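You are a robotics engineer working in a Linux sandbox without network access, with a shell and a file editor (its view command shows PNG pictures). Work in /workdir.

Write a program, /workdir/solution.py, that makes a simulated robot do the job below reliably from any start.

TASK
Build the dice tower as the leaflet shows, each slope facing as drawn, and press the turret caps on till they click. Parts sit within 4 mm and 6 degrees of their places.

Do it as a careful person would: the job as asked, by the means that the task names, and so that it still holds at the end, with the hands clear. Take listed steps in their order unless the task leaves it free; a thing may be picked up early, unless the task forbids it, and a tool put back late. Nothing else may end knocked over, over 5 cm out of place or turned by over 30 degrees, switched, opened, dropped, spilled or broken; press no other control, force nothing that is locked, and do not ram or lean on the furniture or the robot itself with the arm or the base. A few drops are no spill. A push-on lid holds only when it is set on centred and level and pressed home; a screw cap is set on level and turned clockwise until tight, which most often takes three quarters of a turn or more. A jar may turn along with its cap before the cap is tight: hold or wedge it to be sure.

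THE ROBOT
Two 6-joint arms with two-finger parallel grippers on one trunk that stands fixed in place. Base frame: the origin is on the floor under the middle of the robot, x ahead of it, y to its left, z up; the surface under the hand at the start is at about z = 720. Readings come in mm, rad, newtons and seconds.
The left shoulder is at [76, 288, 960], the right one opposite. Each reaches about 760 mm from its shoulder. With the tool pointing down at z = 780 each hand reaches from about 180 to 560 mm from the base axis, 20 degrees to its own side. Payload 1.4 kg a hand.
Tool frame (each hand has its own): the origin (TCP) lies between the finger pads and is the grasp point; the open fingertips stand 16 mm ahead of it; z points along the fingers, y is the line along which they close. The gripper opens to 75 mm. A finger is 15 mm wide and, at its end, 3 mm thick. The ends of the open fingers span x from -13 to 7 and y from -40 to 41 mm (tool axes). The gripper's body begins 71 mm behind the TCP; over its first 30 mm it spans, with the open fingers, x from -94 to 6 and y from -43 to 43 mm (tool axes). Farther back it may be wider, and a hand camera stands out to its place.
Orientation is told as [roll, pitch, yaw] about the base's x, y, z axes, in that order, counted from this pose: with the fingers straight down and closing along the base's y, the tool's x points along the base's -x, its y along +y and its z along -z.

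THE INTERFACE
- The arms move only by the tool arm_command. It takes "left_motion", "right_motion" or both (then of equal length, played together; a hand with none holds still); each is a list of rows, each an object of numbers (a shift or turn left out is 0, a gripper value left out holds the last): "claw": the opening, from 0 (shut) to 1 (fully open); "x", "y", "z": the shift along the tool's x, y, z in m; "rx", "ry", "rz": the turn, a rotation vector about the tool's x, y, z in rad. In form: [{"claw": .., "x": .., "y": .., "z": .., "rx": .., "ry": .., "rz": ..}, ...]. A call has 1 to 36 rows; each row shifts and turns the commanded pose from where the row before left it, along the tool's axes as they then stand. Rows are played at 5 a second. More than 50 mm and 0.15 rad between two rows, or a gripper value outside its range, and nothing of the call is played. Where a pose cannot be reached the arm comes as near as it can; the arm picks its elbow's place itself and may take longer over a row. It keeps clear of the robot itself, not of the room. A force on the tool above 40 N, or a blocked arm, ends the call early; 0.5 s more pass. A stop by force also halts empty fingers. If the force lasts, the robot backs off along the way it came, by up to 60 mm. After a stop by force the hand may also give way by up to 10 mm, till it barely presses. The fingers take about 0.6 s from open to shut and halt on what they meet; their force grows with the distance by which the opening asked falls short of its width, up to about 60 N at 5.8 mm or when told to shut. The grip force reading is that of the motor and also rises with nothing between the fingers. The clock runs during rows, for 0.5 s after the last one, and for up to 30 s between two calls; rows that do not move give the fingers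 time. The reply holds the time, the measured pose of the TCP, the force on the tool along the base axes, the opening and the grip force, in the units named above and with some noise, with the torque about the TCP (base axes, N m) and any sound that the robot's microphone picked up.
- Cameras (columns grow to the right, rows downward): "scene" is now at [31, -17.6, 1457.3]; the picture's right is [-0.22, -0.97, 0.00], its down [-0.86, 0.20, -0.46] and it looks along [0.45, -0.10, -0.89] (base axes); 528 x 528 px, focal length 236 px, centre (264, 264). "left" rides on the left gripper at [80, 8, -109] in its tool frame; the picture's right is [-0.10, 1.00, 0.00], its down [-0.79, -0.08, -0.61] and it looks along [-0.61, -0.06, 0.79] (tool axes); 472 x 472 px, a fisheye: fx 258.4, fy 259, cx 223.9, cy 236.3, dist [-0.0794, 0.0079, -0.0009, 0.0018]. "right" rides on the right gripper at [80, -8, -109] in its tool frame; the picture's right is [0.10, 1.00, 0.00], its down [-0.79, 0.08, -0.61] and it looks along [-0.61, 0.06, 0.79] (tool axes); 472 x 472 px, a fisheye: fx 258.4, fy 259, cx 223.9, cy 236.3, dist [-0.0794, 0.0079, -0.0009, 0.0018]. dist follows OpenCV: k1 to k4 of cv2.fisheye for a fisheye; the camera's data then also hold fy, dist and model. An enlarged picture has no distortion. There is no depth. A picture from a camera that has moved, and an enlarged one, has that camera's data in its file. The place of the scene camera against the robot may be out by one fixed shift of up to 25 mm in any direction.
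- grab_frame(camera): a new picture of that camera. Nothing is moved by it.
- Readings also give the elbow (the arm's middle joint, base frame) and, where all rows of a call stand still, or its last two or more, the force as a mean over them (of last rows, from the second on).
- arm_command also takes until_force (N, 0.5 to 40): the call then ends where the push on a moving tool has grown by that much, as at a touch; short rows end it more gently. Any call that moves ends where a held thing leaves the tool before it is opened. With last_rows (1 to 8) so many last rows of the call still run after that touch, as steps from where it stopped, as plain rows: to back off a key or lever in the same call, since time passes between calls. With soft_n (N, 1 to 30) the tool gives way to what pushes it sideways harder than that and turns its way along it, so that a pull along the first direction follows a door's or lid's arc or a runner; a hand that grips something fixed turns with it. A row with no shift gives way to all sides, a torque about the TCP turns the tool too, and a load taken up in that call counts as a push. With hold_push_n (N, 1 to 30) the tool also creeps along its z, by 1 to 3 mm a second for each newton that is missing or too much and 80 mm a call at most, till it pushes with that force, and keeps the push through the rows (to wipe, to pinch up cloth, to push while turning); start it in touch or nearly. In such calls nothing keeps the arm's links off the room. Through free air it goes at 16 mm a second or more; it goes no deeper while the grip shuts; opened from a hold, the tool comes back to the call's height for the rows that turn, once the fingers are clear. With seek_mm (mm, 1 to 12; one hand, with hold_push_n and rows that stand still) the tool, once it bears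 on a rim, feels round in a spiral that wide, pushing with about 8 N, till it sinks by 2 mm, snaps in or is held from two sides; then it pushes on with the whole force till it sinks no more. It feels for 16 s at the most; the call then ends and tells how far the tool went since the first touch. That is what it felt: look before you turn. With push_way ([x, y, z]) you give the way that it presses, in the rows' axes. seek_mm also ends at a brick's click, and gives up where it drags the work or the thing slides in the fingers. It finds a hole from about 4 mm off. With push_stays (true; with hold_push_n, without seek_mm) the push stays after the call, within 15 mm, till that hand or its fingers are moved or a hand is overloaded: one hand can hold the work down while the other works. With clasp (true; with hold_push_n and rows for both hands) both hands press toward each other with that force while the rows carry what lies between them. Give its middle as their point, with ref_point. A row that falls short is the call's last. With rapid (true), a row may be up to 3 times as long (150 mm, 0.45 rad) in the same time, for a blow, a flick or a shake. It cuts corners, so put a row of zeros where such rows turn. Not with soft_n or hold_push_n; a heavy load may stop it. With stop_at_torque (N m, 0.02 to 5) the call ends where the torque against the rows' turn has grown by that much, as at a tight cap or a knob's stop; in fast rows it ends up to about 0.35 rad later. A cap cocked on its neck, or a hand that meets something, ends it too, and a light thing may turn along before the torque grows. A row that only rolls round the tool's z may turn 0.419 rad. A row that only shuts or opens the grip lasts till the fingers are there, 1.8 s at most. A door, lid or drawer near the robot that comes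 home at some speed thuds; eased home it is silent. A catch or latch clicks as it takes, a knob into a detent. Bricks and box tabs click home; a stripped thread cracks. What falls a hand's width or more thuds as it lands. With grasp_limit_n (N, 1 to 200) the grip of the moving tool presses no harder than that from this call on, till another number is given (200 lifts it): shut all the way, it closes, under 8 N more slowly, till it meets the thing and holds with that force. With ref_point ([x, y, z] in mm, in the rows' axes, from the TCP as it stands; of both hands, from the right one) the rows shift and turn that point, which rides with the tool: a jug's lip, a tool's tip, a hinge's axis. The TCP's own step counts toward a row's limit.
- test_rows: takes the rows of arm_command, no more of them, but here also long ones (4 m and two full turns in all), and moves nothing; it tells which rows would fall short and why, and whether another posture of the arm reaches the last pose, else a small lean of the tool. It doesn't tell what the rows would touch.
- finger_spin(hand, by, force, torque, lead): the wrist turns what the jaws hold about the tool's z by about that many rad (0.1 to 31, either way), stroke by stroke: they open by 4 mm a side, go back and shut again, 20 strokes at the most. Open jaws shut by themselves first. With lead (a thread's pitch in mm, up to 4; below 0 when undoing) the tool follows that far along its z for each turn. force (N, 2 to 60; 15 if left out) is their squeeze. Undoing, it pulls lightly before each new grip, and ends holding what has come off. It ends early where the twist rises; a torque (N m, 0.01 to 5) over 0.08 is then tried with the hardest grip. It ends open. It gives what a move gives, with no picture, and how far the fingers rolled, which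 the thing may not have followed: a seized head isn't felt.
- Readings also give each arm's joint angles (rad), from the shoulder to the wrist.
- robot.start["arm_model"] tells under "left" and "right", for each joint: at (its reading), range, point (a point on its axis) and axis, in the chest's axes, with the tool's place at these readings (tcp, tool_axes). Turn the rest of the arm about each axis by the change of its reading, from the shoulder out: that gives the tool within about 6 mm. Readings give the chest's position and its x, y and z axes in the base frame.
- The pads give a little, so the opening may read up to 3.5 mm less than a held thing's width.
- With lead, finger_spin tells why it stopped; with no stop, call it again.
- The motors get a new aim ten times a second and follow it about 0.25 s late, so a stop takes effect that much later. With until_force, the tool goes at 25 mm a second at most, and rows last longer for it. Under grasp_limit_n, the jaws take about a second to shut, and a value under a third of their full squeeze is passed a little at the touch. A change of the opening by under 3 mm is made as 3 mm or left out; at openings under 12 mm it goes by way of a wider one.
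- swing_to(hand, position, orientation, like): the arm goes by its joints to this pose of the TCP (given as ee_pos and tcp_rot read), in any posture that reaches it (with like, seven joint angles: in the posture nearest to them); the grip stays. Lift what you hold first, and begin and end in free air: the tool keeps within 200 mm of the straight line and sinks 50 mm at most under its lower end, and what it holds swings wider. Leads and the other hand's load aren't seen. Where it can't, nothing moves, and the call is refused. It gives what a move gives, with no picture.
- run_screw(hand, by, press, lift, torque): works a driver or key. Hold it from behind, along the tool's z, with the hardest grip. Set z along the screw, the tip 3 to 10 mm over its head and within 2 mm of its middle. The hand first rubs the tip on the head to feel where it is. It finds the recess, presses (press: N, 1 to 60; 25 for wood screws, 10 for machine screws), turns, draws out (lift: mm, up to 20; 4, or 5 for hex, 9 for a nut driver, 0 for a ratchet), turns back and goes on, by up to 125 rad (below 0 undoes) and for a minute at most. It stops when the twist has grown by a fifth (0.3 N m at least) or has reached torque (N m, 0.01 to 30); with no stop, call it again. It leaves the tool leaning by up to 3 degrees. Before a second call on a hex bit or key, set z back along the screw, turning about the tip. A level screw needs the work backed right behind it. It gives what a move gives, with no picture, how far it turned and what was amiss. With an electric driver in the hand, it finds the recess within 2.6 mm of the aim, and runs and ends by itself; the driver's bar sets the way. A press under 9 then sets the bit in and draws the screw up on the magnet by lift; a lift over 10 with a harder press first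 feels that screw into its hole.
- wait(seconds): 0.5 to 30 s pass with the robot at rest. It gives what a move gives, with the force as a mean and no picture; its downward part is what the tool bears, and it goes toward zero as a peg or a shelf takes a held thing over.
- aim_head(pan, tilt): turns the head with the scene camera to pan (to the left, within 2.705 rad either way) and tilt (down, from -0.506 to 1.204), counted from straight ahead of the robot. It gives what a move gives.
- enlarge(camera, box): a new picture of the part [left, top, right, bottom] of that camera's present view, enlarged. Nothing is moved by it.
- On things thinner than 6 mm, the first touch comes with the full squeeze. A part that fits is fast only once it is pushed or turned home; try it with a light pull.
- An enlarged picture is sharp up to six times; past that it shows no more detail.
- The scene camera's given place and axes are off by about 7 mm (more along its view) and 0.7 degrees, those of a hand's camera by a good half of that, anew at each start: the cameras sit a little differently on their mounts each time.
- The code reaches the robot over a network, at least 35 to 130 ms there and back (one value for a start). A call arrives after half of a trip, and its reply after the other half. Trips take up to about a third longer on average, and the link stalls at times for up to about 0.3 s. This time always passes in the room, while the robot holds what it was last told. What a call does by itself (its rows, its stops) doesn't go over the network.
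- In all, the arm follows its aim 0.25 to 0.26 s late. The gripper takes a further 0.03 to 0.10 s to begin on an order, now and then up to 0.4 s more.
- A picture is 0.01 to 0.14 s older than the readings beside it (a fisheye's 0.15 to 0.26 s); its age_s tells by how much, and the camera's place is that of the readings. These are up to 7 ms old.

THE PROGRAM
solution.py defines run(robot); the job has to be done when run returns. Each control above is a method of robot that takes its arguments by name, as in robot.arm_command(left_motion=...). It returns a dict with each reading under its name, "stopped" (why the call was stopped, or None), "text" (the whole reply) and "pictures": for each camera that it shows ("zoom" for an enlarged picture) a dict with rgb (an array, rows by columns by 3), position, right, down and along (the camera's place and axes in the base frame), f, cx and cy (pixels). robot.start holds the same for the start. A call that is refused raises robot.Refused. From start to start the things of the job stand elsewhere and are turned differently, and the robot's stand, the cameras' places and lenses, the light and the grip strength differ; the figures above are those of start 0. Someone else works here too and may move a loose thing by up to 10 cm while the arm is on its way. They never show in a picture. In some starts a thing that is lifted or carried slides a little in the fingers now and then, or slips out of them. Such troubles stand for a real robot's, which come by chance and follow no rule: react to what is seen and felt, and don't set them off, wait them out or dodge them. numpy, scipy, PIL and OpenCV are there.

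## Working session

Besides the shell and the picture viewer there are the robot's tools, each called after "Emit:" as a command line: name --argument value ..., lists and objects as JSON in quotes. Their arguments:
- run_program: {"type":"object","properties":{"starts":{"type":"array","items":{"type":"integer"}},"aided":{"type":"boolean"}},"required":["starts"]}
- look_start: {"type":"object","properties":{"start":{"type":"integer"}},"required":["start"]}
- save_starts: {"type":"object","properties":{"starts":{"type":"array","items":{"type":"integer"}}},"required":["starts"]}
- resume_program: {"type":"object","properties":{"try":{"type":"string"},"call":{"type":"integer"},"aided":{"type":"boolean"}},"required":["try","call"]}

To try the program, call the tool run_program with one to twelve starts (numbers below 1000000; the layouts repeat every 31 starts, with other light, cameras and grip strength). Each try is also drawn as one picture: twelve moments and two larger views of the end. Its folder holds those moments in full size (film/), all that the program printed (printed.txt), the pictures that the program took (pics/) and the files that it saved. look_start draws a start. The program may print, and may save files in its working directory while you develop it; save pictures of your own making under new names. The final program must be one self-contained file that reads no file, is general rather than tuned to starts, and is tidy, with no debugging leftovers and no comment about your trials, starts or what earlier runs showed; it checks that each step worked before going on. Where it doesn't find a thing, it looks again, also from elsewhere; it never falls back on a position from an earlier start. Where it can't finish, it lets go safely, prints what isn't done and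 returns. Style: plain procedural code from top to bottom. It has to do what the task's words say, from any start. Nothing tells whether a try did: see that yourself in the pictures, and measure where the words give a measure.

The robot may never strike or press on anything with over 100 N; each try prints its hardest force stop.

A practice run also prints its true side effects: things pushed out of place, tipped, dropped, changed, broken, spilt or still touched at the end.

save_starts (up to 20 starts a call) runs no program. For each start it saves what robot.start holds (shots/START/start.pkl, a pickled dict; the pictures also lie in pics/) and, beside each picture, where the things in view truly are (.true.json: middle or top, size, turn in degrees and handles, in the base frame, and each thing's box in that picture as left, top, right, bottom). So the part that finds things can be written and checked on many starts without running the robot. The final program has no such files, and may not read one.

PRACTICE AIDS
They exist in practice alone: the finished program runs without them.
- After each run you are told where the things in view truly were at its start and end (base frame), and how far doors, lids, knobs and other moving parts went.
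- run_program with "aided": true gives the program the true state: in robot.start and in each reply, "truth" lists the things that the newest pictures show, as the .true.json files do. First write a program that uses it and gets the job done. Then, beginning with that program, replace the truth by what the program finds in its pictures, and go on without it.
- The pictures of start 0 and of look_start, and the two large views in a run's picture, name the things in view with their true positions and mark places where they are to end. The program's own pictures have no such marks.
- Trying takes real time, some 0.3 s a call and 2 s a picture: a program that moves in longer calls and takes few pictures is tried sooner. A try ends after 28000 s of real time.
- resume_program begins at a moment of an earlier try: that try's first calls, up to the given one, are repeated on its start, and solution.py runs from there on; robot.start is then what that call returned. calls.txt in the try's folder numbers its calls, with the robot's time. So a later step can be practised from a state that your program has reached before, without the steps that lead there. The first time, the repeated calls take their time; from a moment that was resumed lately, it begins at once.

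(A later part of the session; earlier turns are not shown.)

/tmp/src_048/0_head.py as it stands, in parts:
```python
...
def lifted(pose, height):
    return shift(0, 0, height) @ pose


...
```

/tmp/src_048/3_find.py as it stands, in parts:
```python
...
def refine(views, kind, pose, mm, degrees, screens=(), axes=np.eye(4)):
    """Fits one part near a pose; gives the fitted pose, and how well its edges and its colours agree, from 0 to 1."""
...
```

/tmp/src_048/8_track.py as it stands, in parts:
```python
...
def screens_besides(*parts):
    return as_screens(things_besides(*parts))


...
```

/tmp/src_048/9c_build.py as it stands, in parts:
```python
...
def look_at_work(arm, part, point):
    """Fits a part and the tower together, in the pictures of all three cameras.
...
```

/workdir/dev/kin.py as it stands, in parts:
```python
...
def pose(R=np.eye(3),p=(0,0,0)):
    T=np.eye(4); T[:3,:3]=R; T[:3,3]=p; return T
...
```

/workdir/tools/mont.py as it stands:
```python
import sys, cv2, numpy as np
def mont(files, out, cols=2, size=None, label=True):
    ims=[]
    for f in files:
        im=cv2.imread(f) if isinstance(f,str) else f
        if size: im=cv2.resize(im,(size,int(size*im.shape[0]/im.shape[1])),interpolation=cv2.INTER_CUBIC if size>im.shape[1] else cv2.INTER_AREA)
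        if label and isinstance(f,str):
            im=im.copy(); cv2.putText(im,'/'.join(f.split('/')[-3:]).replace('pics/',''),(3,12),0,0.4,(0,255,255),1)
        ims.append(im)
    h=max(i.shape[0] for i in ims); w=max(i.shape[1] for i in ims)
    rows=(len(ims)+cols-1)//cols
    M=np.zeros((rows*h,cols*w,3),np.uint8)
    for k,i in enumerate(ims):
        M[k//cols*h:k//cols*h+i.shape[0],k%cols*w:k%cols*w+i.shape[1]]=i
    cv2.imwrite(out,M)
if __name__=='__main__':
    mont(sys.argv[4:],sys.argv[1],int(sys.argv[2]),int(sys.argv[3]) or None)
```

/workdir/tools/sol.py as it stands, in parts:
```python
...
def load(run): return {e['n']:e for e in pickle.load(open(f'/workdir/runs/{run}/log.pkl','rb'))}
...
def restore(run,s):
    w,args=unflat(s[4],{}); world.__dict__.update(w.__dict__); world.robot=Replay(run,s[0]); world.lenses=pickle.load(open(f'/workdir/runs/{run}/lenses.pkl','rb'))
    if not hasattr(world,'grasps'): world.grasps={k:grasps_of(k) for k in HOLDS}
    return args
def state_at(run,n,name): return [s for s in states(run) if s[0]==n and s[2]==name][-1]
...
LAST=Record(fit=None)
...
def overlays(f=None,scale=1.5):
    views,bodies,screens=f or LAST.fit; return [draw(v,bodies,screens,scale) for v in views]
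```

```bash
cd /workdir; tools/s 048_start91 385 500 200 | grep -v "back_off\|route"; cat src/9c_build.py
```

```text
 385 672.1 = enter True h 10.3
 385 672.1 lower_to right step5 0 
 386 674.6 = lower_to True h 0.1
 387 676.2 = push_on [0.0 0.0 -6.0] z 854.8 F[0.4 0.3 4.2] h -0.4
 387 676.2 let_go right 80 
 390 681.8 check_seat right post@[414 -204 727 167 1] step5 
 393 681.8 = work 88/1061 d [0.6 0.9 0.7][0.2 -0.4 -0.2] in base [45.3 -45.3 8.1 -0.1 -0.0 179.7]
 393 681.8 = check_seat True 88/1060
 393 681.8 do_step 6
 393 681.8 = plan_hop right grasp[-0 0 120 18] T[355 -511 855 30] place[327 -183 728 -13] T[326 -187 855 30] 1 q[-0.28 0.37 2.11 0.56 0.51 -1.78][-0.02 0.10 2.46 0.47 -0.51 1.80]
 395 693.0 take right post@[355 -515 728 -6 0] 18 T[355 -511 855 30] 
 400 705.7 = look_at_part False q 0.54 [0.0 0.0 0.0][0.0 0.0 0.0] tilt 0.0
 400 705.7 RAISE take Trouble('the post is not where it was') 
 401 707.5 survey 
 408 715.1 = search_table post@[355 -515 728 -6 0] wall@[550 -368 728 -6 0] window@[545 -423 728 -6 0] wall@[539 -478 728 -6 0] gate@[534 -533 728 -6 0] fence@[432 -397 728 84 0] crown@[497 390 720 16
 408 715.1 do_step 6
 408 715.1 = plan_hop right grasp[-0 0 138 18] T[351 -514 873 30] place[329 -184 726 -12] T[327 -188 871 30] 1 q[-0.71 0.18 2.10 0.42 -0.29 -0.54][0.26 0.01 2.28 0.60 -0.46 -1.04]
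 408 715.1 take right post@[355 -515 728 -6 0] 18 T[351 -514 873 30] 
 412 723.0 = look_at_part True q 0.93 [-0.5 -4.3 2.5][-0.7 -0.4 -0.1] tilt 0.8
 413 724.6 = line_up 1.53 in 1
 415 727.8 = look_at_part True q 0.91 [-0.7 -0.9 -0.7][0.0 0.2 0.1] tilt 0.7
 416 729.5 = line_up 0.91 in 1
 419 734.2 = find_in_fingers True q 0.91 grip [65.1 0.2 127.9 0.2 -151.8 0.8]
 419 734.2 build_in right place[329 -184 726 -12] T[327 -188 871 30] 
 421 739.4 = find_in_fingers True q 0.91 grip [65.6 -0.6 125.9 0.2 -151.0 0.2]
 421 739.4 post_watch right step6 
 422 746.9 hover_at right step6 15 0.35 
 425 746.9 = work 96/851 d [-0.1 -0.3 0.3][-0.5 0.1 0.3] in base [-64.1 -66.6 97.3 0.1 -1.3 90.0]
 433 762.4 = line_up 11.50 in 7
 433 762.4 RAISE hover_at Trouble('something keeps the post from its place') 
 434 762.4 = find_in_fingers True q 0.91 grip [77.7 -1.2 118.3 -0.2 -144.4 -0.1]
 441 774.8 survey 
 449 788.6 = search_table wall@[550 -368 728 -6 0] window@[545 -423 728 -6 0] wall@[539 -478 728 -6 0] gate@[534 -533 728 -6 0] fence@[432 -397 728 84 0] crown@[497 390 720 16 3] cap@[661 301 731 11 9
 449 788.6 do_step 6
 449 788.6 = plan_hop right grasp[-1 1 135 17] T[270 -569 991 8] place[329 -184 726 -12] T[326 -190 868 36] 1 q[-0.90 0.32 1.40 1.30 0.01 -0.01][0.20 -0.01 2.34 0.53 -0.56 -1.07]
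 449 788.6 build_in right place[329 -184 726 -12] T[326 -190 868 36] 
 451 797.0 = find_in_fingers True q 0.97 grip [77.6 -1.2 117.0 -0.1 -144.5 -0.1]
 451 797.0 post_watch right step6 
 452 804.1 hover_at right step6 15 0.35 
 455 804.1 = work 94/963 d [-0.1 -0.4 0.1][-0.6 0.1 0.1] in base [-64.6 -70.3 92.8 -1.0 -0.5 90.4]
 460 814.7 = line_up 11.59 in 4
 460 814.7 RAISE hover_at Trouble('something keeps the post from its place') 
 461 814.7 = find_in_fingers True q 0.97 grip [95.3 3.8 104.9 1.3 -135.2 2.3]
 467 825.3 survey 
 475 838.5 = search_table wall@[550 -368 728 -6 0] window@[545 -423 728 -6 0] wall@[539 -478 728 -6 0] gate@[534 -533 728 -6 0] fence@[432 -397 728 84 0] crown@[497 390 720 16 3] cap@[661 301 731 11 9
 475 838.5 do_step 6
 475 838.5 = plan_hop right grasp[-1 1 136 17] T[268 -568 991 7] place[329 -184 726 -12] T[326 -190 868 45] 1 q[-0.90 0.32 1.40 1.30 0.02 -0.01][0.11 -0.05 2.43 0.42 -0.72 -1.13]
 475 838.5 build_in right place[329 -184 726 -12] T[326 -190 868 45] 
 477 847.6 = find_in_fingers True q 0.96 grip [97.5 -0.9 101.2 -0.2 -132.5 0.1]
 477 847.6 post_watch right step6 
 478 855.3 hover_at right step6 15 0.35 
 481 855.3 = work 88/979 d [0.3 1.6 0.2][1.5 -0.2 0.1] in base [-61.7 -72.4 90.6 -2.9 -1.2 91.1]
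 481 855.3 = allow_for_sliding SLID [0.4 -0.4 -11.5][-0.0 -0.0 -0.0]
 483 861.3 = line_up 0.62 in 1
 486 861.3 = work 96/1356 d [-0.2 -0.1 -0.2][-0.3 0.1 -0.1] in base [-43.8 -44.1 26.3 -1.5 -1.2 91.9]
 491 870.1 = line_up 0.46 in 5
 494 870.1 = work 95/1354 d [-0.1 -0.2 0.2][-0.1 0.0 0.1] in base [-42.1 -44.6 26.9 -0.8 -1.5 91.4]


# ---------------------------------------------------------------- building a part in

def post_watch(arm, step):
    """Brings the other hand to where its camera sees best how the held part meets its seat."""
    part, edges = arm.held, KINDS[step.kind].model.edges
    seat = same_turn(part.kind, the_base().pose @ step.seat, part.pose)
    hovering, lower = lifted(seat, step.entries[-1] + 4), edges[edges[:, 2] < 30]
    tools = np.array([hovering, seat]) @ inverse(arm.grip)
    marks = moved(hovering, lower[::len(lower) // 30 + 1])
    marks = np.vstack([marks, marks[::2] * (1, 1, 0) + (hovering[2, 3] - 3) * UP])
    postures = [joints for joints in joints_for(arm, tools) if leeway(arm, joints) > -0.1]
    watch(other(arm), part, marks, moved(tools[0], arm.mount[:3, 3]), postures)


def look_at_work(arm, part, point):
    """Fits a part and the tower together, in the pictures of all three cameras.

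    Gives the views and how well the part fits.
    """
    base, parts, radius = the_base(), built_in(), max(KINDS[part.kind].model.radius + 15, 80)
    views = [hand_view(arm, point, radius), hand_view(other(arm), point, radius, 2.5, 0.5), head_view(point, 130, 2.5, 0.3)]
    stand = hinge(base.pose, point, 2.0, 0.5)
    tower = [body(KINDS["base"].model, stand)] + [
        body(KINDS[thing.kind].model, stand + hinge(thing.seat, thing.seat[:3, 3], 0.3, 0.4)) for thing in parts]
    work = body(KINDS[part.kind].model, hinge(part.pose, middle_of(part), *grip_doubts(part, 2.0, 2.0, 0.1), part.pose))
    screens = screens_besides(base, part, *parts)
    for view, loose in zip(views, (stand[0], views[1].chain[0], views[2].chain[0])):
        search([view], tower, loose, screens + [work], 2000)
    search(views, [work], work.chain[0], screens + tower)
    fit(views, tower + [work], screens, (4, 3, 2, 2))
    if np.average([item.agree for item in tower], weights=[item.count + 1 for item in tower]) < 0.45:
        raise Trouble("the tower is not where it was")
    for thing, fitted in zip(parts, tower[1:]):
        if fitted.agree > 0.55:
            thing.seat = chained(fitted.chain[2:])
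        elif fitted.count > 200 and fitted.agree < 0.25:
            thing.step, thing.sure = None, False
            raise Trouble(f"the {thing.kind} has left its place")
    set_pose(base, chained(stand))
    part.pose = untwisted(part.kind, chained(work.chain), part.pose)
    for view in views:
        view.chain = [link(chained(view.chain))]
    return views, work.agree


def entry_pose(step, part, height):
    """The pose for a part at a height over its seat, allowing for how the posts that guide it lean."""
    nominal = np.array([(x, y, 167.0) for x, y in step.guides])
    lean = np.eye(4)
    if len(nominal):
        tops = np.array([moved(post.seat, (0, 0, 159)) for post in all_of("post")])
        tops = tops[length(tops - nominal[:, None]).argmin(1)]
        a, b = ((points - points.mean(0)) @ (1, 1j, 0) for points in (nominal, tops))
        lean = shift(*tops.mean(0)[:2]) @ turn(Z, np.angle(np.vdot(a, b) + 1)) @ shift(*-nominal.mean(0)[:2])
    return same_turn(part.kind, the_base().pose @ lean @ lifted(step.seat, height), part.pose)


def height_over(step, part, points=((0, 0, 0),)):
    """How far the highest of some points of a part, by default the middle of its foot, is over its seat."""
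    return moved(inverse(the_base().pose) @ part.pose, points)[:, 2].max() - step.seat[2, 3]


def hover_at(arm, step, entry, within):
    """Lines the held part up just over an entry, such that turning the shoulder alone leads it in.

    Tells how fast that lowers it.
    """
    part = arm.held
    for attempt in range(6):
        views, quality = look_at_work(arm, part, entry_pose(step, part, entry)[:3, 3])
        if quality < 0.45:
            raise Trouble(f"the {part.kind} is not in the fingers as it was")
        if attempt == 0:
            allow_for_sliding(views, part)
        arm.grip = inverse(hand_pose(arm)) @ part.pose
        pose = entry_pose(step, part, entry + step.tip * step.weights[5]) @ turn(Y, step.tip)
        joints, foot = joints_for(arm, pose @ inverse(arm.grip)), arm.grip[:3, 3]
        if leeway(arm, joints) < -0.01:
            raise Trouble(f"the {arm.name} arm cannot hold the {part.kind} over its place")
        sink = jacobian(arm, joints, foot)[:3, 1]
        goal, slant = tool_pose(arm, joints + SHOULDER * 3.5 / sink[2]), np.eye(6)
        slant[:2, 2] = -sink[:2] / sink[2]
        weights = step.weights[:, None] * np.kron(np.eye(2), pose[:3, :3].T) @ slant
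        if length(error_from(arm, goal, foot, weights)) < within * (1.2 + 0.15 * attempt):
            break
        far = length(moved(goal, foot) - part.pose[:3, 3]) > 12
        if far:
            glide(arm, lifted(goal, 2), 10)
        if line_up(arm, goal, foot, weights, max(within, 1.3 * far)) > 6:
            raise Trouble(f"something keeps the {part.kind} from its place")
    return sink[2]


def push_on(arm, force, point):
    """Pushes with a force from where the tool is."""
    follow(arm, [joints_now(arm)], beyond=strain(arm, joints_now(arm), np.array(force, float), point), free=False)


def jiggle(arm, step, down, aside, tip=0.0):
    """Bears down on the held part while pushing it in circles round its place and twisting it to and fro."""
    part, angles = arm.held, np.arange(1, 17) * np.pi / 8
    pose = entry_pose(step, part, height_over(step, part)) @ turn(Y, tip)
    joints = joints_near(arm, pose @ inverse(arm.grip), joints_now(arm))
    across = np.c_[np.cos(2 * angles), np.sin(2 * angles)] * step.weights[:2] @ pose[:2, :2].T
    wrenches = np.r_[aside * np.c_[across, np.zeros((16, 3)), 72 * np.sin(angles)], np.zeros((1, 6))] - down * np.eye(6)[2]
    loose = joints - arm.offsets + np.where(SHOULDER, arm.trail[1], arm.trail.mean(0)) + load_strain(arm, joints)
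    send(arm, loose + wrenches @ jacobian(arm, joints, arm.grip[:3, 3]) / STIFFNESS)


def enter(arm, step, entry, within):
    """Lines the held part up, dips it into an entry and feels for the opening if need be. Tells if it is in."""
    part, corners = arm.held, KINDS[step.kind].model.corners
    sink = hover_at(arm, step, entry, within)
    depth = height_over(step, part) - entry + 5.5
    follow(arm, joints_now(arm) - np.outer(eased(3), SHOULDER) * depth / sink, free=False)
    for aside in (1.2, 1.7, 2.2, 2.7, None):
        if length((inverse(entry_pose(step, part, 0)) @ part.pose)[:2, 3] * step.weights[:2]) > 5:
            break
        if height_over(step, part, corners[corners[:, 2] == 0]) < entry - 2:
            return True
        if aside:
            jiggle(arm, step, 2.0, aside, step.tip)
    return False


def lower_to(arm, step, height):
    """Slides the held part down to a height over its seat, and eases it on where it sticks. Tells if it got there.

    A panel weaves from side to side, so that a post that it has tipped outward drops back over its edge.
    """
    part, stalls = arm.held, 0
    weave = 0.03 * (step.kind in PANELS and height == 0)
    while height_over(step, part) > height + (3 if height else 2 + 1.2 * min(stalls, 2)):
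        if stalls == (2 if weave else 4):
            return False
        before, weave = height_over(step, part), -weave
        landing = height == 0 and before < 14
        next_height = -3 if landing else max(before - (22 if weave else 30), height or 7)
        goal = entry_pose(step, part, next_height) @ shift(0, weave * next_height) @ inverse(arm.grip)
        glide(arm, goal, 2.5 if landing else 7, free=False)
        if before - height_over(step, part) < max(0.3 * (before - next_height), 1):
            stalls += 1
            jiggle(arm, step, 1 + 2 * stalls, 1.4 + 0.5 * stalls)
    return True


def press_cap(arm, step, clicks):
    """Presses harder and harder till there is a further click."""
    for force in (6, 11, 16, 21, 26, 31):
        if world.clicks == clicks:
            push_on(arm, (0, 0, -force), arm.grip[:3, 3])
    return world.clicks > clicks or height_over(step, arm.held) < 1.5


def slide_in(arm, step):
    """Leads the held part through its entries and down to its seat. Tells if it got there."""
    clicks, last = world.clicks, 4 if step.kind == "cap" else 0
    for entry, then in zip(step.entries, [height + 8 for height in step.entries[1:]] + [last]):
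        if not (enter(arm, step, entry, step.within if then == last else 1.3) and lower_to(arm, step, then)):
            return False
    if step.kind == "cap":
        return press_cap(arm, step, clicks)
    push_on(arm, (0, 0, -6), arm.grip[:3, 3])
    return True


def join_watch(arm, part):
    """Brings a hand's camera to look at a part from another side than the other hand's does."""
    watch(arm, part, marks_on(part), (hand_pose(other(arm)) @ other(arm).mount)[:3, 3], [joints_now(other(arm))])


def check_seat(arm, part, step):
    """Looks whether a loose part sits in its place, if need be again from elsewhere; if so, notes it as built in."""
    seat = same_turn(part.kind, step.seat, inverse(the_base().pose) @ part.pose)
    for again in (False, True):
        if again:
            join_watch(arm, part)
        views, quality = look_at_work(arm, part, middle_of(part))
        seated = body(KINDS[part.kind].model, hinge(the_base().pose @ seat, middle_of(part), 0.4, 0.4))
        fit(views, [seated], screens_besides(part), (3, 2, 2))
        if seated.agree > quality - 0.02:
            part.pose, quality = chained(seated.chain), seated.agree
        if quality > 0.55 and near(part.kind, the_base().pose @ seat, part.pose, 3, 4.5):
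            part.step, part.seat = step, inverse(the_base().pose) @ part.pose
            return True
    return False


def build_in(arm, place, tool):
    part, step = arm.held, place.step
    travel_to(arm, shift(*place.aside, place.rise) @ tool)
    check_grip(arm)
    post_watch(arm, step)
    for _ in range(4):
        if slide_in(arm, step):
            break
        glide(arm, lifted(hand_pose(arm), step.entries[0] + 14 - height_over(step, part)), 8, free=False)
    else:
        raise Trouble(f"the {part.kind} does not go into its place")
    part.rise = place.rise
    let_go(arm, min(place.rise, 153 - step.seat[2, 3] if step.kind in ("ramp", "chute") else 70) + 10)
    if not check_seat(arm, part, step):
        raise Trouble(f"the {part.kind} does not sit right")
```

```bash
cd /workdir; tools/s 048_start91 494 530 200 | grep -v "back_off\|route"; cat tools/sol.py; cat > tools/rd.py <<'E'
import pickle,sys,numpy as np
R=pickle.load(open('/workdir/runs/%s/readings.pkl'%sys.argv[1],'rb')); a=sys.argv[4]
for n,name,r,aim in R:
    if int(sys.argv[2])<=n<=int(sys.argv[3]) and name!='truth': print(n,name,np.round(r[a+'_ee_pos'],1),np.round(r[a+'_tcp_rot'],2),'F',r[a+'_contact_force'],'gap',r[a+'_finger_gap'])
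E
python3 tools/rd.py 048_start91 415 434 right;  python3 tools/rd.py 048_start91 451 461 right; python3 tools/rd.py 048_start91 477 500 right
```

```text
 494 870.1 = work 95/1354 d [-0.1 -0.2 0.2][-0.1 0.0 0.1] in base [-42.1 -44.6 26.9 -0.8 -1.5 91.4]
 503 885.1 = line_up 0.57 in 9
 506 885.1 = work 94/1356 d [0.1 0.0 0.1][0.0 -0.0 0.0] in base [-42.5 -44.3 25.8 -0.6 -1.5 91.7]
 507 887.9 = enter True h 9.1
 507 887.9 lower_to right step6 0 
 508 890.3 = lower_to True h 0.8
 509 891.8 = push_on [0.0 0.0 -6.0] z 879.8 F[0.8 0.2 4.9] h 0.5
 509 891.8 let_go right 80 
 512 897.5 check_seat right post@[329 -182 728 77 1] step6 
 515 897.5 = work 96/1633 d [-0.9 -0.5 0.2][-0.0 -0.4 -0.4] in base [-45.0 -45.0 8.7 0.1 -0.0 89.4]
 515 897.5 = check_seat True 95/1635
 515 897.5 do_step 7
 515 897.5 = plan_hop right grasp[-0 -0 118 4] T[546 -368 853 30] place[392 -105 743 -12] T[388 -104 868 30] 1 q[-0.14 0.62 1.56 0.44 -0.02 -0.04][0.63 0.30 1.96 0.52 0.38 0.77]
 516 906.1 take right wall@[550 -368 728 -6 0] 4 T[546 -368 853 30] 
 520 913.2 = look_at_part True q 0.80 [3.7 -3.5 -2.0][-0.4 -0.8 -0.1] tilt 0.9
 521 914.9 = line_up 0.81 in 1
 523 917.4 = look_at_part True q 0.79 [0.8 -0.8 0.8][0.0 0.1 -0.2] tilt 0.8
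 527 923.8 = line_up 1.24 in 4
 530 928.0 = find_in_fingers True q 0.79 grip [60.6 -0.9 109.9 -0.2 -148.1 -0.3]
 530 928.0 build_in right place[392 -105 743 -12] T[388 -104 868 30] 
import os; os.environ['OPENBLAS_NUM_THREADS']='1'
import glob,pickle,time,sys,json
for _f in sorted(glob.glob('/workdir/src/[0-9]*.py')): exec(compile(open(_f).read(),_f,'exec'))
from mont import mont
np.set_printoptions(linewidth=200,suppress=True,precision=2)
def load(run): return {e['n']:e for e in pickle.load(open(f'/workdir/runs/{run}/log.pkl','rb'))}
def pic(e): return list(e['r']['pictures'].values())[0]
def draw(v,bodies,screens=(),scale=1,crop=None,im=None):
    if im is None: im=cv2.resize(np.ascontiguousarray(v.rgb[:,:,::-1]),None,fx=scale,fy=scale,interpolation=cv2.INTER_CUBIC)
    U=[]
    for b in bodies:
        i=seen_edges(v,b,[*bodies,*screens])
        if not len(i): continue
        u,n,_,_=trace(v,b,i); d,s=nearest_edge(v,u,n,2); U.append(u)
        for p,dd,ss in zip((u+.5)*scale-.5,d,s):
            cv2.circle(im,(int(round(p[0]*8)),int(round(p[1]*8))),5,(0,255,0) if abs(dd)<0.9 and ss>0.03 else (255,0,255),-1,cv2.LINE_AA,3)
    if crop and U:
        U=np.vstack(U)*scale; lo=np.maximum(U.min(0)-crop,0).astype(int); hi=(U.max(0)+crop).astype(int); im=im[lo[1]:hi[1],lo[0]:hi[0]]
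    return im
NAMES={'dice tower base':'base','dice ramp':'ramp','dice chute':'chute','corner post':'post','wall panel':'wall','window panel':'window','gate panel':'gate','tower crown':'crown','end fence':'fence','turret cap':'cap'}
def true_pose(t):
    k=NAMES[t['name']]; return k,shift(*t['centre'])@turn(Z,np.radians(t['yaw']))@shift(*-KINDS[k].model.middle)
def mosaic(L):
    T=[pic(e) for e in L.values() if e['tag']=='tile']; lo=np.min([(-t['cx'],-t['cy']) for t in T],0); hi=np.max([(528-t['cx'],528-t['cy']) for t in T],0)
    im=np.zeros((int(hi[1]-lo[1])+1,int(hi[0]-lo[0])+1,3),np.uint8)
    for t in T:
        M=np.array([[1,0,-t['cx']-lo[0]],[0,1,-t['cy']-lo[1]]]); cv2.warpAffine(t['rgb'],M,im.shape[1::-1],im,cv2.INTER_CUBIC,cv2.BORDER_TRANSPARENT)
    return {**T[0],'rgb':im,'cx':-lo[0],'cy':-lo[1]}
def load_world(st):
    d=pickle.load(open(f'/workdir/shots/world{st}.pkl','rb')); world.__dict__.update(d); world.things=[new_thing(t.kind,t.pose) for t in d['things']]+[new_thing(k,shift(0,0,720)) for k in ('mast','trunk')]
    world.arms=[new_arm('left',1),new_arm('right',-1)]; world.dice=np.random.default_rng(0); world.mirages=[]; world.clicks=0
    for a in world.arms: a.reading=np.array([0.9*a.side,0.3,1.4,1.3,0,0]); a.mount=shift(80,8*a.side,-109)
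    if not hasattr(world,'grasps'): world.grasps={k:grasps_of(k) for k in HOLDS}
def unflat(x, seen):
    if x[0] == 'R':
        if x[2] not in seen: seen[x[2]] = Record(); seen[x[2]].__dict__.update({k: unflat(v, seen) for k, v in x[1].items()})
        return seen[x[2]]
    if x[0] in 'LT': return (list if x[0] == 'L' else tuple)(unflat(v, seen) for v in x[1])
    return x[1]
def states(run):
    out=[]
    with open(f'/workdir/runs/{run}/states.pkl','rb') as f:
        while True:
            try: out.append(pickle.load(f))
            except EOFError: return out
class Replay:
    def __init__(s,run,n): s.run=run; s.n=n
    def enlarge(s,**k):
        s.n+=1; return {'pictures':{'zoom':saved_pic(s.run,s.n)}}
def saved_pic(run,n):
    calls=[int(l.split()[0]) for l in open(f'/workdir/runs/{run}/calls.txt') if 'enlarge' in l]
    files=sorted(glob.glob(f'/workdir/runs/{run}/pics/*_zoom.png'),key=lambda f:int(os.path.basename(f).split('_')[0]))
    p=files[calls.index(n)-len(calls)][:-4]; c=json.load(open(p+'.json')); c['rgb']=cv2.imread(p+'.png')[:,:,::-1].copy(); return c
def restore(run,s):
    w,args=unflat(s[4],{}); world.__dict__.update(w.__dict__); world.robot=Replay(run,s[0]); world.lenses=pickle.load(open(f'/workdir/runs/{run}/lenses.pkl','rb'))
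    if not hasattr(world,'grasps'): world.grasps={k:grasps_of(k) for k in HOLDS}
    return args
def state_at(run,n,name): return [s for s in states(run) if s[0]==n and s[2]==name][-1]
import builtins
LAST=Record(fit=None)
_fit0=fit
def fit(views,bodies,screens=(),*a,**k):
    _fit0(views,bodies,screens,*a,**k); LAST.fit=(views,bodies,screens); LAST.all=getattr(LAST,'all',[])[-30:]+[LAST.fit]
def overlays(f=None,scale=1.5):
    views,bodies,screens=f or LAST.fit; return [draw(v,bodies,screens,scale) for v in views]
416 arm_command [ 333.9 -514.1  869.5] [ 0.03 -0.49 -0.15] F [0.4, 0.0, -0.4] gap 38.2
417 arm_command [ 333.8 -514.2  869.5] [ 0.03 -0.49 -0.15] F [0.5, -0.9, 0.3] gap 17.3
418 arm_command [ 335.4 -514.5  956.9] [ 0.02 -0.49 -0.15] F [0.4, -1.0, 0.0] gap 16.9
420 arm_command [ 288.5 -212.6  955. ] [ 0.06 -0.51  1.28] F [-0.5, -0.3, 0.3] gap 16.9
422 arm_command [ 288.5 -212.6  955. ] [ 0.06 -0.51  1.28] F [-0.2, -0.3, 0.7] gap 16.9
426 arm_command [ 314.8 -193.3  894. ] [ 0.06 -0.51  1.26] F [-1.5, 0.0, 7.2] gap 16.9
427 arm_command [ 316.8 -190.2  893.8] [ 0.05 -0.53  1.31] F [-2.2, -1.4, 5.7] gap 16.9
428 arm_command [ 318.9 -190.   893.8] [ 0.06 -0.53  1.3 ] F [-1.3, -0.2, 8.2] gap 16.9
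429 arm_command [ 321.  -189.2  893.4] [ 0.08 -0.52  1.28] F [-0.4, -0.5, 6.1] gap 17.1
430 arm_command [ 321.2 -188.4  893. ] [ 0.09 -0.52  1.25] F [-1.1, -0.5, 6.9] gap 16.9
431 arm_command [ 321.3 -187.7  892.8] [ 0.1  -0.52  1.25] F [-3.3, -0.1, 8.3] gap 16.9
432 arm_command [ 321.6 -187.3  892.8] [ 0.11 -0.51  1.25] F [-2.6, 0.8, 7.7] gap 16.9
433 arm_command [ 321.9 -187.1  892.6] [ 0.11 -0.51  1.25] F [-3.0, 1.5, 6.9] gap 16.9
452 arm_command [ 287.7 -213.7  949. ] [ 0.06 -0.6   1.28] F [-0.3, 1.3, -0.3] gap 16.9
456 arm_command [ 317.5 -192.1  891.7] [ 0.08 -0.63  1.25] F [-0.2, 0.1, 6.9] gap 17.1
457 arm_command [ 320.4 -189.3  891. ] [ 0.09 -0.64  1.26] F [-1.0, -1.2, 7.2] gap 17.1
458 arm_command [ 323.1 -188.7  890.6] [ 0.11 -0.64  1.22] F [-0.7, 0.7, 6.2] gap 17.1
459 arm_command [ 318.7 -189.5  890.9] [ 0.07 -0.65  1.28] F [-2.3, 0.0, 4.8] gap 17.1
460 arm_command [ 321.6 -188.8  890.6] [ 0.09 -0.65  1.24] F [-0.6, -0.4, 6.1] gap 17.1
478 arm_command [ 286.6 -213.1  947.2] [ 0.04 -0.77  1.31] F [-1.2, -0.5, 0.7] gap 16.9
482 arm_command [ 311.1 -195.7  891.7] [ 0.1  -0.78  1.24] F [-2.3, 0.1, -0.2] gap 16.9
483 arm_command [ 312.3 -194.4  894.1] [ 0.06 -0.79  1.3 ] F [-1.6, 0.1, -0.1] gap 16.9
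487 arm_command [ 312.7 -194.3  894. ] [ 0.04 -0.79  1.32] F [0.3, -0.4, -0.2] gap 16.9
488 arm_command [ 314.2 -198.8  891.8] [ 0.08 -0.8   1.27] F [0.7, 0.2, 0.9] gap 16.9
489 arm_command [ 314.3 -196.9  894.6] [ 0.06 -0.8   1.3 ] F [-0.6, -0.1, -0.3] gap 16.9
490 arm_command [ 313.1 -196.5  890.9] [ 0.08 -0.8   1.28] F [-0.5, 0.0, -0.7] gap 16.9
491 arm_command [ 313.9 -196.6  894.2] [ 0.06 -0.8   1.29] F [-0.4, -0.2, -0.1] gap 16.9
495 arm_command [ 313.6 -195.9  892.6] [ 0.06 -0.8   1.3 ] F [-0.1, 0.8, -0.2] gap 16.9
496 arm_command [ 313.5 -195.7  892.7] [ 0.06 -0.8   1.3 ] F [-0.6, -0.6, -0.6] gap 16.9
497 arm_command [ 313.3 -195.8  892.6] [ 0.07 -0.8   1.3 ] F [0.3, 0.2, -0.2] gap 16.9
498 arm_command [ 314.  -197.7  893.1] [ 0.07 -0.81  1.29] F [0.3, 0.2, -1.2] gap 16.9
499 arm_command [ 313.8 -197.3  893.1] [ 0.07 -0.81  1.29] F [0.7, 0.5, -1.0] gap 16.9
500 arm_command [ 313.9 -197.3  893.1] [ 0.07 -0.81  1.29] F [-0.7, 0.7, -1.3] gap 16.9
```

```bash
cd /workdir/tools; cat > t7.py <<'E'
from sol import *
run=sys.argv[1]; ims=[]
for n in map(int,sys.argv[2:]):
    s=state_at(run,n,'look_at_work'); args=restore(run,s); views,q=look_at_work(*args); part=args[1]
    ims+=overlays(LAST.all[-1],1)
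    fits = [refine(views, part.kind, lifted(part.pose, height), (0.4, 0.4, 2 if height else 0.3), 0.3, screens_besides(part)) for height in (0, 3.5, -3, -8, -13)]
    print(n,[(round(f[0][2,3]-part.pose[2,3],1),round(f[1],3)) for f in fits],[f[1][0].count for f in LAST.all[-5:]])
mont(ims,'/workdir/v/a.png',3,480)
E
python3 t7.py 048_start91 422 478; cat ../src/2_vision.py | sed -n 95,212p
```

```text
422 [(np.float64(0.2), np.float64(0.957)), (np.float64(0.4), np.float64(0.956)), (np.float64(0.3), np.float64(0.959)), (np.float64(-9.3), np.float64(0.922)), (np.float64(-12.9), np.float64(0.955))] [np.int64(847), np.int64(846), np.int64(849), np.int64(940), np.int64(977)]
478 [(np.float64(0.4), np.float64(0.883)), (np.float64(2.4), np.float64(0.902)), (np.float64(-7.0), np.float64(0.894)), (np.float64(-11.5), np.float64(0.958)), (np.float64(-11.5), np.float64(0.959))] [np.int64(976), np.int64(963), np.int64(1029), np.int64(1058), np.int64(1058)]


def nearest_edge(view, u, normal, reach):
    """How many pixels along its normal each point is from a step in colour, and how strong that is."""
    offsets = np.arange(-2 * reach - 1, 2 * reach + 2) * 0.5
    strip = 0
    for aside in (-1.5, 0, 1.5):
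        p = ((u + aside * normal[:, ::-1] * (1, -1))[:, None] + normal[:, None] * offsets[:, None]).astype(np.float32)
        strip = strip + cv2.remap(view.light, p[..., 0], p[..., 1], cv2.INTER_LINEAR, borderMode=cv2.BORDER_REPLICATE)
    step = length((strip[:, 2:] - strip[:, :-2]) / (strip.mean(1, keepdims=True) + 60))
    peak = (step[:, 1:-1] >= step[:, :-2]) & (step[:, 1:-1] > step[:, 2:])
    k = np.argmax(peak * np.sqrt(np.minimum(step[:, 1:-1], 0.25)) * np.exp(-(offsets[2:-2] / reach) ** 2), axis=1)
    row = np.arange(len(u))
    a, b, c = step[row, k], step[row, k + 1], step[row, k + 2]
    return offsets[k + 2] + 0.25 * np.clip((a - c) / np.minimum(a - 2 * b + c, -1e-6), -1, 1), b * peak[row, k]


def fit(views, bodies, screens=(), reaches=(6, 4, 3, 3, 2, 2)):
    """Moves all links in doubt till model edges lie on picture edges, and notes on each body how well they do."""
    chains = [item.chain for item in [*views, *bodies]]
    links = list({id(part): part for chain in chains for part in chain if part.doubt.any()}.values())
    column = {id(part): 6 * k for k, part in enumerate(links)}
    first = [inverse(part.pose) for part in links]
    prior = np.concatenate([1 / np.maximum(part.doubt, 1e-5) ** 2 for part in links])
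    for thing in bodies:
        thing.agree, thing.count = 0.0, 0
    for number, reach in enumerate(reaches):
        if number in (0, len(reaches) // 2):
            pairs = [(view, k, seen_edges(view, thing, [*bodies, *screens])) for view in views for k, thing in enumerate(bodies)]
        found = []
        for view, k, i in pairs:
            if len(i):
                u, normal, places, gain = trace(view, bodies[k], i)
                camera = chained(view.chain)
                places, gain, rows = moved(camera, places), gain @ camera[:3, :3].T, np.zeros((len(i), len(prior)))
                for sign, chain in ((1, bodies[k].chain), (-1, view.chain)):
                    for depth, part in enumerate(chain):
                        if id(part) in column:
                            frame = chained(chain[:depth + 1])
                            local, at = gain @ frame[:3, :3], column[id(part)]
                            rows[:, at:at + 6] += sign * np.c_[local, np.cross(moved(inverse(frame), places), local)]
                found.append((rows, *nearest_edge(view, u, normal, reach), np.full(len(i), k), length(gain)))
        if not found:
            return
        rows, miss, strength, owner, scale = map(np.concatenate, zip(*found))
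        used = np.concatenate([to_step(before @ part.pose) for before, part in zip(first, links)])
        change = np.zeros(len(prior))
        for width in (0.6, 0.35, 0.25):
            weight = np.clip((strength - 0.015) / 0.08, 0, 1) / (1 + ((miss - rows @ change) / (width * reach)) ** 2) ** 2
            change = np.linalg.solve(rows.T @ (rows * weight[:, None]) + np.diag(prior), rows.T @ (weight * miss) - prior * used)
        for part in links:
            part.pose = part.pose @ from_step(change[column[id(part)]:][:6])
    good = (np.abs(miss - rows @ change) < np.maximum(0.9, 0.12 * scale)) & (strength > 0.03)
    for k, thing in enumerate(bodies):
        thing.count = (owner == k).sum()
        thing.agree = good[owner == k].sum() / max(thing.count, 1)


def edge_distances(view):
    """For each of eight directions, how far (in quarter pixels) every pixel is from an edge that runs that way."""
    if view.far is None:
        level = cv2.GaussianBlur(np.log(view.light + 20), (0, 0), 0.7)
        gx, gy = cv2.Sobel(level, cv2.CV_32F, 1, 0), cv2.Sobel(level, cv2.CV_32F, 0, 1)
        xx, xy, yy = (np.einsum("ijk,ijk->ij", a, b) for a, b in ((gx, gx), (gx, gy), (gy, gy)))
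        way, size = 0.5 * np.arctan2(2 * xy, xx - yy), 125 * np.sqrt(xx + yy)
        edge = cv2.Canny((size * np.cos(way)).astype(np.int16), (size * np.sin(way)).astype(np.int16), 25, 45, L2gradient=True)
        rows, columns = np.nonzero(edge)
        view.far = np.empty((8, *edge.shape), np.uint8)
        for k in range(8):
            alike, free = np.cos(2 * way[rows, columns] - k * np.pi / 4) > 0.8, np.ones_like(edge)
            free[rows[alike], columns[alike]] = 0
            view.far[k] = np.minimum(cv2.distanceTransform(free, cv2.DIST_L2, 3) * 4, 255)
    return view.far


def direction_number(normal):
    return np.round(np.arctan2(normal[..., 1], normal[..., 0]) * 8 / np.pi).astype(int) % 8


def edge_worth(width):
    return (1 / (1 + (np.arange(256) / 4 / width) ** 2)).astype(np.float32)


def search(views, bodies, loose, screens=(), count=3000):
    """Moves one link, anywhere within its doubt, to where the most model edges lie near picture edges."""
    dice, found = np.random.default_rng(0), []
    for (number, view), thing in product(enumerate(views), bodies):
        on_body, on_view = ([part is loose for part in item.chain] for item in (thing, view))
        i = seen_edges(view, thing, [*bodies, *screens]) if any(on_body) != any(on_view) else []
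        if len(i):
            sign, chain = (1, thing.chain[:on_body.index(True) + 1]) if any(on_body) else (-1, view.chain[:on_view.index(True) + 1])
            u, normal, places, _ = trace(view, thing, i)
            into = inverse(chained(view.chain)) @ chained(chain)
            local = moved(inverse(into), places)
            motions = [*np.eye(3), *(np.cross(axis, local) for axis in np.eye(3))]
            slope = np.stack([pixels(view, moved(into, local + sign * 1e-4 * motion)) - u for motion in motions], -1) * 1e4
            found.append((u, slope * loose.doubt, direction_number(normal), np.full(len(i), number)))
    if not found:
        return
    u, slope, direction, owner = map(np.concatenate, zip(*found))
    some = dice.permutation(len(u))[:240]
    u, slope, direction, owner = u[some], slope[some], direction[some], owner[some]

    def score(trials, width):
        total = 0
        for number, view in enumerate(views):
            i = owner == number
            p = (slope[i] @ trials.T + u[i, :, None] + 0.5).astype(np.int32).clip(0, view.size[:, None] - 1)
            total = total + edge_worth(width)[edge_distances(view)[direction[i, None], p[:, 1], p[:, 0]]].sum(0)
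        return total / len(u) - 0.004 * (trials ** 2).sum(1)

    gain = np.einsum("nij,nik->jk", slope, slope) / len(u)
    trials = np.vstack([np.zeros(6), dice.normal(size=(count, 6))])
    for width in np.geomspace(max(np.sqrt(np.trace(gain)) / 5, 2), 1.2, 6):
        best = trials[np.argsort(-score(trials, width))[:count // 30]]
        jitter = np.linalg.cholesky(np.linalg.inv(gain / (0.6 * width) ** 2 + 6 * np.eye(6)))
        trials = np.vstack([best, np.repeat(best, 14, 0) + dice.normal(size=(14 * len(best), 6)) @ jitter.T])
    loose.pose = loose.pose @ from_step(trials[score(trials, 1.2).argmax()] * loose.doubt)
```

View /workdir/v/a.png

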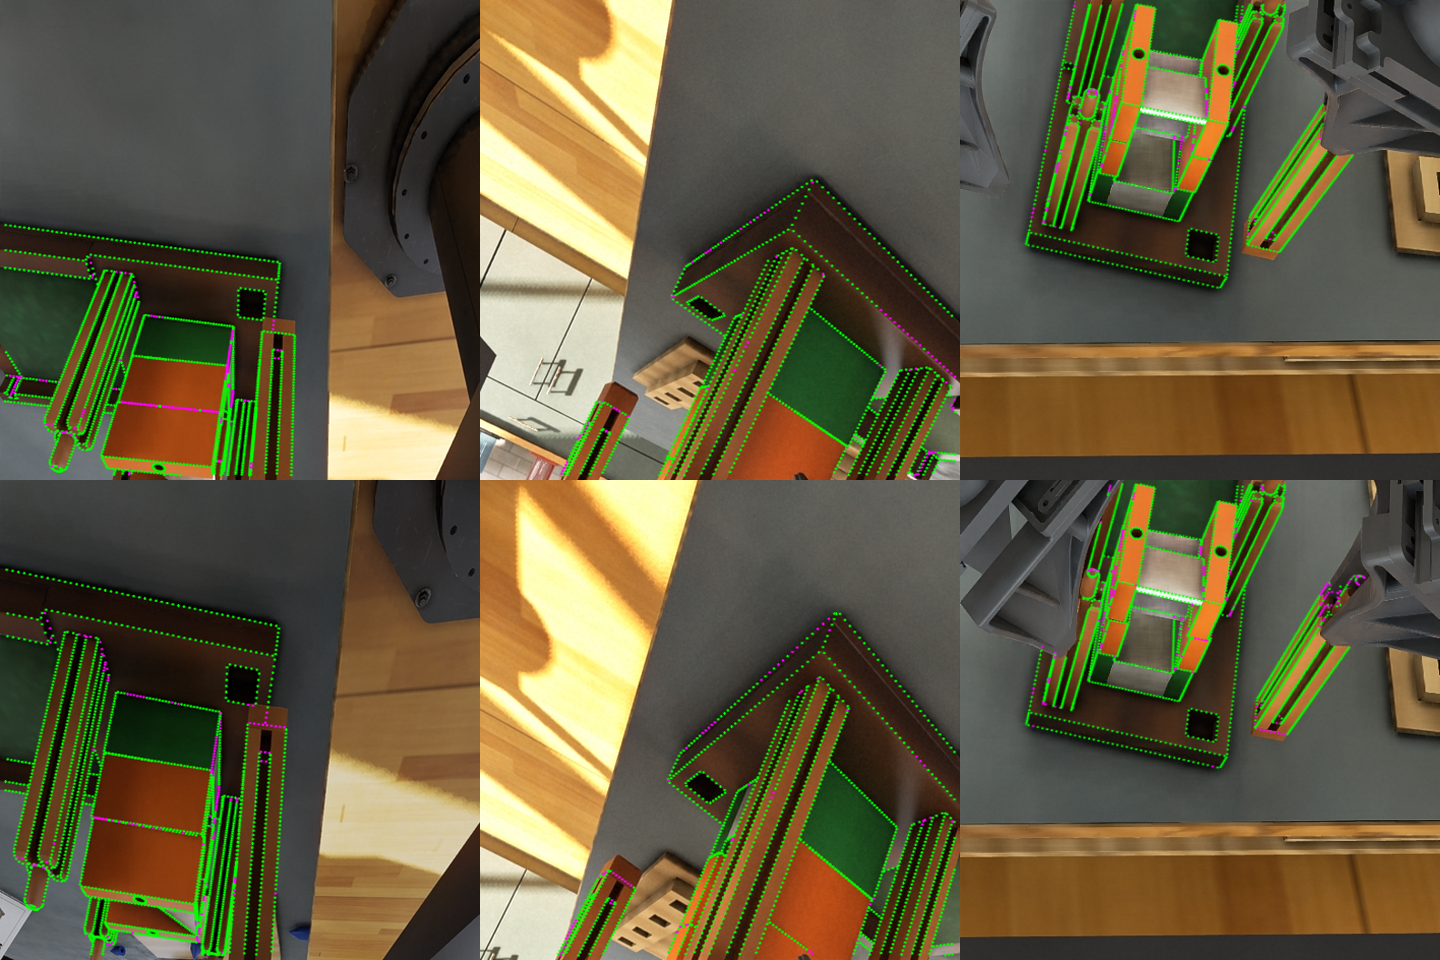

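```bash
cd /workdir; sed -n 1,118p src/1_parts.py; sed -n 55,94p src/2_vision.py; grep -n "def refine" -A22 src/3_find.py; grep -h "SLID" runs/03[01]*/trace.txt runs/048*/trace.txt | wc -l
```

```text
# ---------------------------------------------------------------- models of the parts

def solid(points, paint=None):
    """A convex piece: its planes, its edges with the normals on both sides, and spots on its faces."""
    points = np.array(points, float)
    hull = ConvexHull(points)
    normals = hull.equations[:, :3]
    lines = [(points[corners[k - 1]], points[corners[k - 2]], normals[i], normals[j])
             for i, (corners, beside) in enumerate(zip(hull.simplices, hull.neighbors))
             for k, j in enumerate(beside) if j > i and normals[i] @ normals[j] < 0.9999]
    planes = hull.equations[np.unique(hull.equations.round(4) + 0.0, axis=0, return_index=True)[1]]
    corners = points[hull.simplices]
    areas = length(np.cross(corners[:, 1] - corners[:, 0], corners[:, 2] - corners[:, 0]))
    dice = np.random.default_rng(0)
    faces = dice.choice(len(areas), min(int(hull.area / 16) + 1, 12000), p=areas / areas.sum())
    spots = np.einsum("ni,nij->nj", dice.dirichlet((1, 1, 1), len(faces)), corners[faces])
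    return Record(planes=planes, points=points, lines=lines, spots=spots, normals=normals[faces], paint=paint,
                  volume=hull.volume)


def block(xs, ys, zs, paint=None):
    return solid(list(product(xs, ys, zs)), paint)


def prism(profile, ys, paint):
    return solid([(x, y, z) for x, z in profile for y in ys], paint)


def rod(x, y, profile, paint=None):
    return solid([(x + r * np.cos(a), y + r * np.sin(a), z)
                  for r, z in profile for a in np.arange(24) * np.pi / 12], paint)


def outline(points, side=1):
    """The rim of a hole or patch in a level face that looks up (side 1) or down (-1)."""
    points = np.array(points, float)
    return Record(planes=None, lines=[(a, b, side * UP, side * UP) for a, b in zip(points, np.roll(points, -1, 0))])


def square(x, y, z, half, side=1):
    return outline([(x + a * half, y + b * half, z) for a, b in ((-1, -1), (1, -1), (1, 1), (-1, 1))], side)


def circle(x, y, z, radius, side=1):
    return outline([(x + radius * np.cos(a), y + radius * np.sin(a), z) for a in np.arange(16) * np.pi / 8], side)


def inside(solids, points):
    hit = np.zeros(len(points), bool)
    for piece in solids:
        hit |= (points @ piece.planes[:, :3].T + piece.planes[:, 3]).max(1) < 0
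    return hit


def model(pieces, spacing=2.0):
    """Joins pieces: points along the edges that show, spots on the outer faces, and boxes to keep clear of."""
    solids = [piece for piece in pieces if piece.planes is not None]
    rows = []
    for piece in pieces:
        for a, b, left, right in piece.lines:
            count = max(1, round(length(b - a) / spacing))
            rows += [np.r_[a + (b - a) * (k + 0.5) / count, unit(b - a), left, right] for k in range(count)]
    edges, along, left, right = np.split(np.array(rows), 4, axis=1)
    bend = (left * right).sum(1)
    filled = sum(inside(solids, edges + 0.1 * (i * left + j * right)) for i, j in ((1, 1), (1, -1), (-1, 1)))
    keep = (bend > 0.9999) | (filled % 2 == 0) | (bend > 0.3) & ~inside(solids, edges + 0.1 * (left + right))
    spots = np.vstack([piece.spots for piece in solids])
    normals = np.vstack([piece.normals for piece in solids])
    paints = np.concatenate([[piece.paint] * len(piece.spots) for piece in solids])
    outer = np.random.default_rng(0).permutation(np.flatnonzero(~inside(solids, spots + 0.1 * normals)))
    corners, volumes = np.vstack([piece.points for piece in solids]), [piece.volume for piece in solids]
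    return Record(solids=solids, edges=edges[keep], along=along[keep], left=left[keep], right=right[keep],
                  smooth=((bend > 0.8) & (bend < 0.9999))[keep],
                  spots=spots[outer], normals=normals[outer], paints=paints[outer],
                  corners=corners, middle=(corners.min(0) + corners.max(0)) / 2,
                  radius=length(np.ptp(corners, axis=0)) / 2, volume=sum(volumes),
                  balance=np.average([piece.points.mean(0) for piece in solids], 0, volumes),
                  boxes=np.array([(piece.points.min(0), piece.points.max(0)) for piece in solids]))


def base_pieces():
    pieces = [block((-62, 62), (-62, 62), (3, 23), "brown"), block((62, 170), (-52, 52), (3, 9), "felt"),
              block((170, 186), (-52, 52), (3, 8), "brown"), block((-50, 174), (-50, 50), (0, 3), "brown")]
    pieces[-1].lines = []
    for s in SIGNS:
        pieces += [block((62, 170.5), (s * 52, s * 62), (3, 30), "brown"),
                   block((170.5, 177.5), (s * 57, s * 62), (3, 30), "brown"),
                   block((177.5, 186), (s * 52, s * 62), (3, 30), "brown"),
                   rod(0, s * 23.5, [(3, 23), (3, 143), (1.5, 145)], "dowel"),
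                   square(45, s * 45, 23, 9.3), square(-45, s * 45, 23, 9.3)]
    return pieces


def slope_model(paint, profile):
    pieces = [prism(profile, (-18, 18), "pale")]
    for s in SIGNS:
        pieces += [block((-33, 33), (s * 18, s * 29), (0, 44), paint),
                   circle(0, s * 23.5, 44, 3.65), circle(0, s * 23.5, 0, 3.65, -1)]
    return model(pieces)


def post_model():
    pieces = [block((-9, 9), (-9, 9), (0, 14), "wood"), block((-4.5, 4.5), (-4.5, 4.5), (14, 150), "wood"),
              rod(0, 0, [(4, 150), (4, 168.5), (2.3, 171)], "wood")]
    for a, b in product(SIGNS, SIGNS):
        pieces.append(solid([(a * x, b * y, z) for z, *sides in ((14, 2.55, 9), (147, 2.55, 9), (150, 3.55, 8.3))
                             for x in sides for y in sides], "wood"))
    return model(pieces)


def plate_model(paint, half, thick, height, cut=(3, 6), notch=(0, 0), printed=()):
    """An upright plate with cut corners, and perhaps a notch in its lower edge or lines printed at some heights."""
    side = [(half - cut[0], 0), (half, cut[1]), (half, height - cut[1]), (half - cut[0], height)]
    ys = (-thick / 2, thick / 2)
    if not notch[0]:
        lines = [np.array([(-16, y, z), (16, y, z), (0, np.sign(y), 0), (0, np.sign(y), 0)]) for y in ys for z in printed]
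            rate = ray[i] @ piece.planes[:, :3].T
            t = -(points[i] @ piece.planes[:, :3].T + piece.planes[:, 3] + 0.15) / np.where(np.abs(rate) < 1e-9, 1e-9, rate)
            enter, leave = np.where(rate <= -1e-9, t, 0).max(1), np.where(rate > -1e-9, t, 1e9).min(1)
            hit[i] = (np.maximum(enter, 0) < leave) & (leave < reach[i])
    return hit


def facing_edges(shape, eyes):
    ray = unit(eyes[..., None, :] - shape.edges)
    left, right = (ray * shape.left).sum(-1), (ray * shape.right).sum(-1)
    across = np.abs((ray * shape.along).sum(-1)) < 0.985
    return np.where(shape.smooth, left * right < 0, np.maximum(left, right) > 0.02) & across


def in_sight(view, thing, points, i, screens):
    """Those of the thing's points, numbered i, that lie in the picture with nothing in front of them."""
    pose, camera = chained(thing.chain), chained(view.chain)
    u = pixels(view, moved(inverse(camera) @ pose, points[i]))
    i = i[((u > 4) & (u < view.size - 5)).all(1)]
    for screen in screens:
        if len(i):
            into = inverse(chained(screen.chain))
            i = i[~hidden(screen.model.solids, moved(into, camera[:3, 3]), moved(into @ pose, points[i]))]
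    return i


def seen_edges(view, thing, screens):
    eye = moved(inverse(chained(thing.chain)), chained(view.chain)[:3, 3])
    return in_sight(view, thing, thing.model.edges, np.flatnonzero(facing_edges(thing.model, eye)), screens)


def trace(view, thing, i):
    """Edge points in the picture: pixels, normals, places before the camera, and pixels along the normal per mm."""
    into = inverse(chained(view.chain)) @ chained(thing.chain)
    places = moved(into, thing.model.edges[i])
    u = pixels(view, places)
    slope = np.stack([pixels(view, places + 0.01 * axis) - u for axis in np.eye(3)], -1) * 100
    way = unit(np.einsum("nij,nj->ni", slope, thing.model.along[i] @ into[:3, :3].T))
    normal = np.c_[-way[:, 1], way[:, 0]]
    return u, normal, places, np.einsum("nij,ni->nj", slope, normal)
193:def refine(views, kind, pose, mm, degrees, screens=(), axes=np.eye(4)):
194-    """Fits one part near a pose; gives the fitted pose, and how well its edges and its colours agree, from 0 to 1."""
195-    shape = KINDS[kind].model
196-    part = body(shape, hinge(pose, moved(pose, shape.middle), mm, degrees, axes))
197-    search(views, [part], part.chain[0], screens)
198-    fit(views, [part], screens, (4, 3, 2, 2))
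199-    return untwisted(kind, chained(part.chain), pose), part.agree * min(part.count / 25, 1), colour_match(views, part, screens)
200-
201-
202-def near(kind, a, b, mm, degrees):
203-    """Whether two poses of a part are within so many mm and degrees, counting turns that look the same as none."""
204-    middle = KINDS[kind].model.middle
205-    angle = min(length(to_step(inverse(a @ spin) @ b)[3:]) for spin in spins(KINDS[kind].folds))
206-    if KINDS[kind].folds > 4:
207-        angle = np.arccos(min(a[:3, 2] @ b[:3, 2], 1))
208-    return length(moved(a, middle) - moved(b, middle)) < mm and np.degrees(angle) < degrees
209-
210-
211-def possible(kind, pose, things, mm=8):
212-    """Whether a part can lie so, give or take some mm: not sunk in the ground or in one of the things, and not afloat."""
213-    points = moved(pose, np.vstack([KINDS[kind].model.spots[:150], KINDS[kind].model.corners]))
214-    height = (points[:, 2] - ground(points, 4)).min()
215-    gaps = np.array([box_distances(points, thing.pose, KINDS[thing.kind].model.boxes) for thing in things])
35
```

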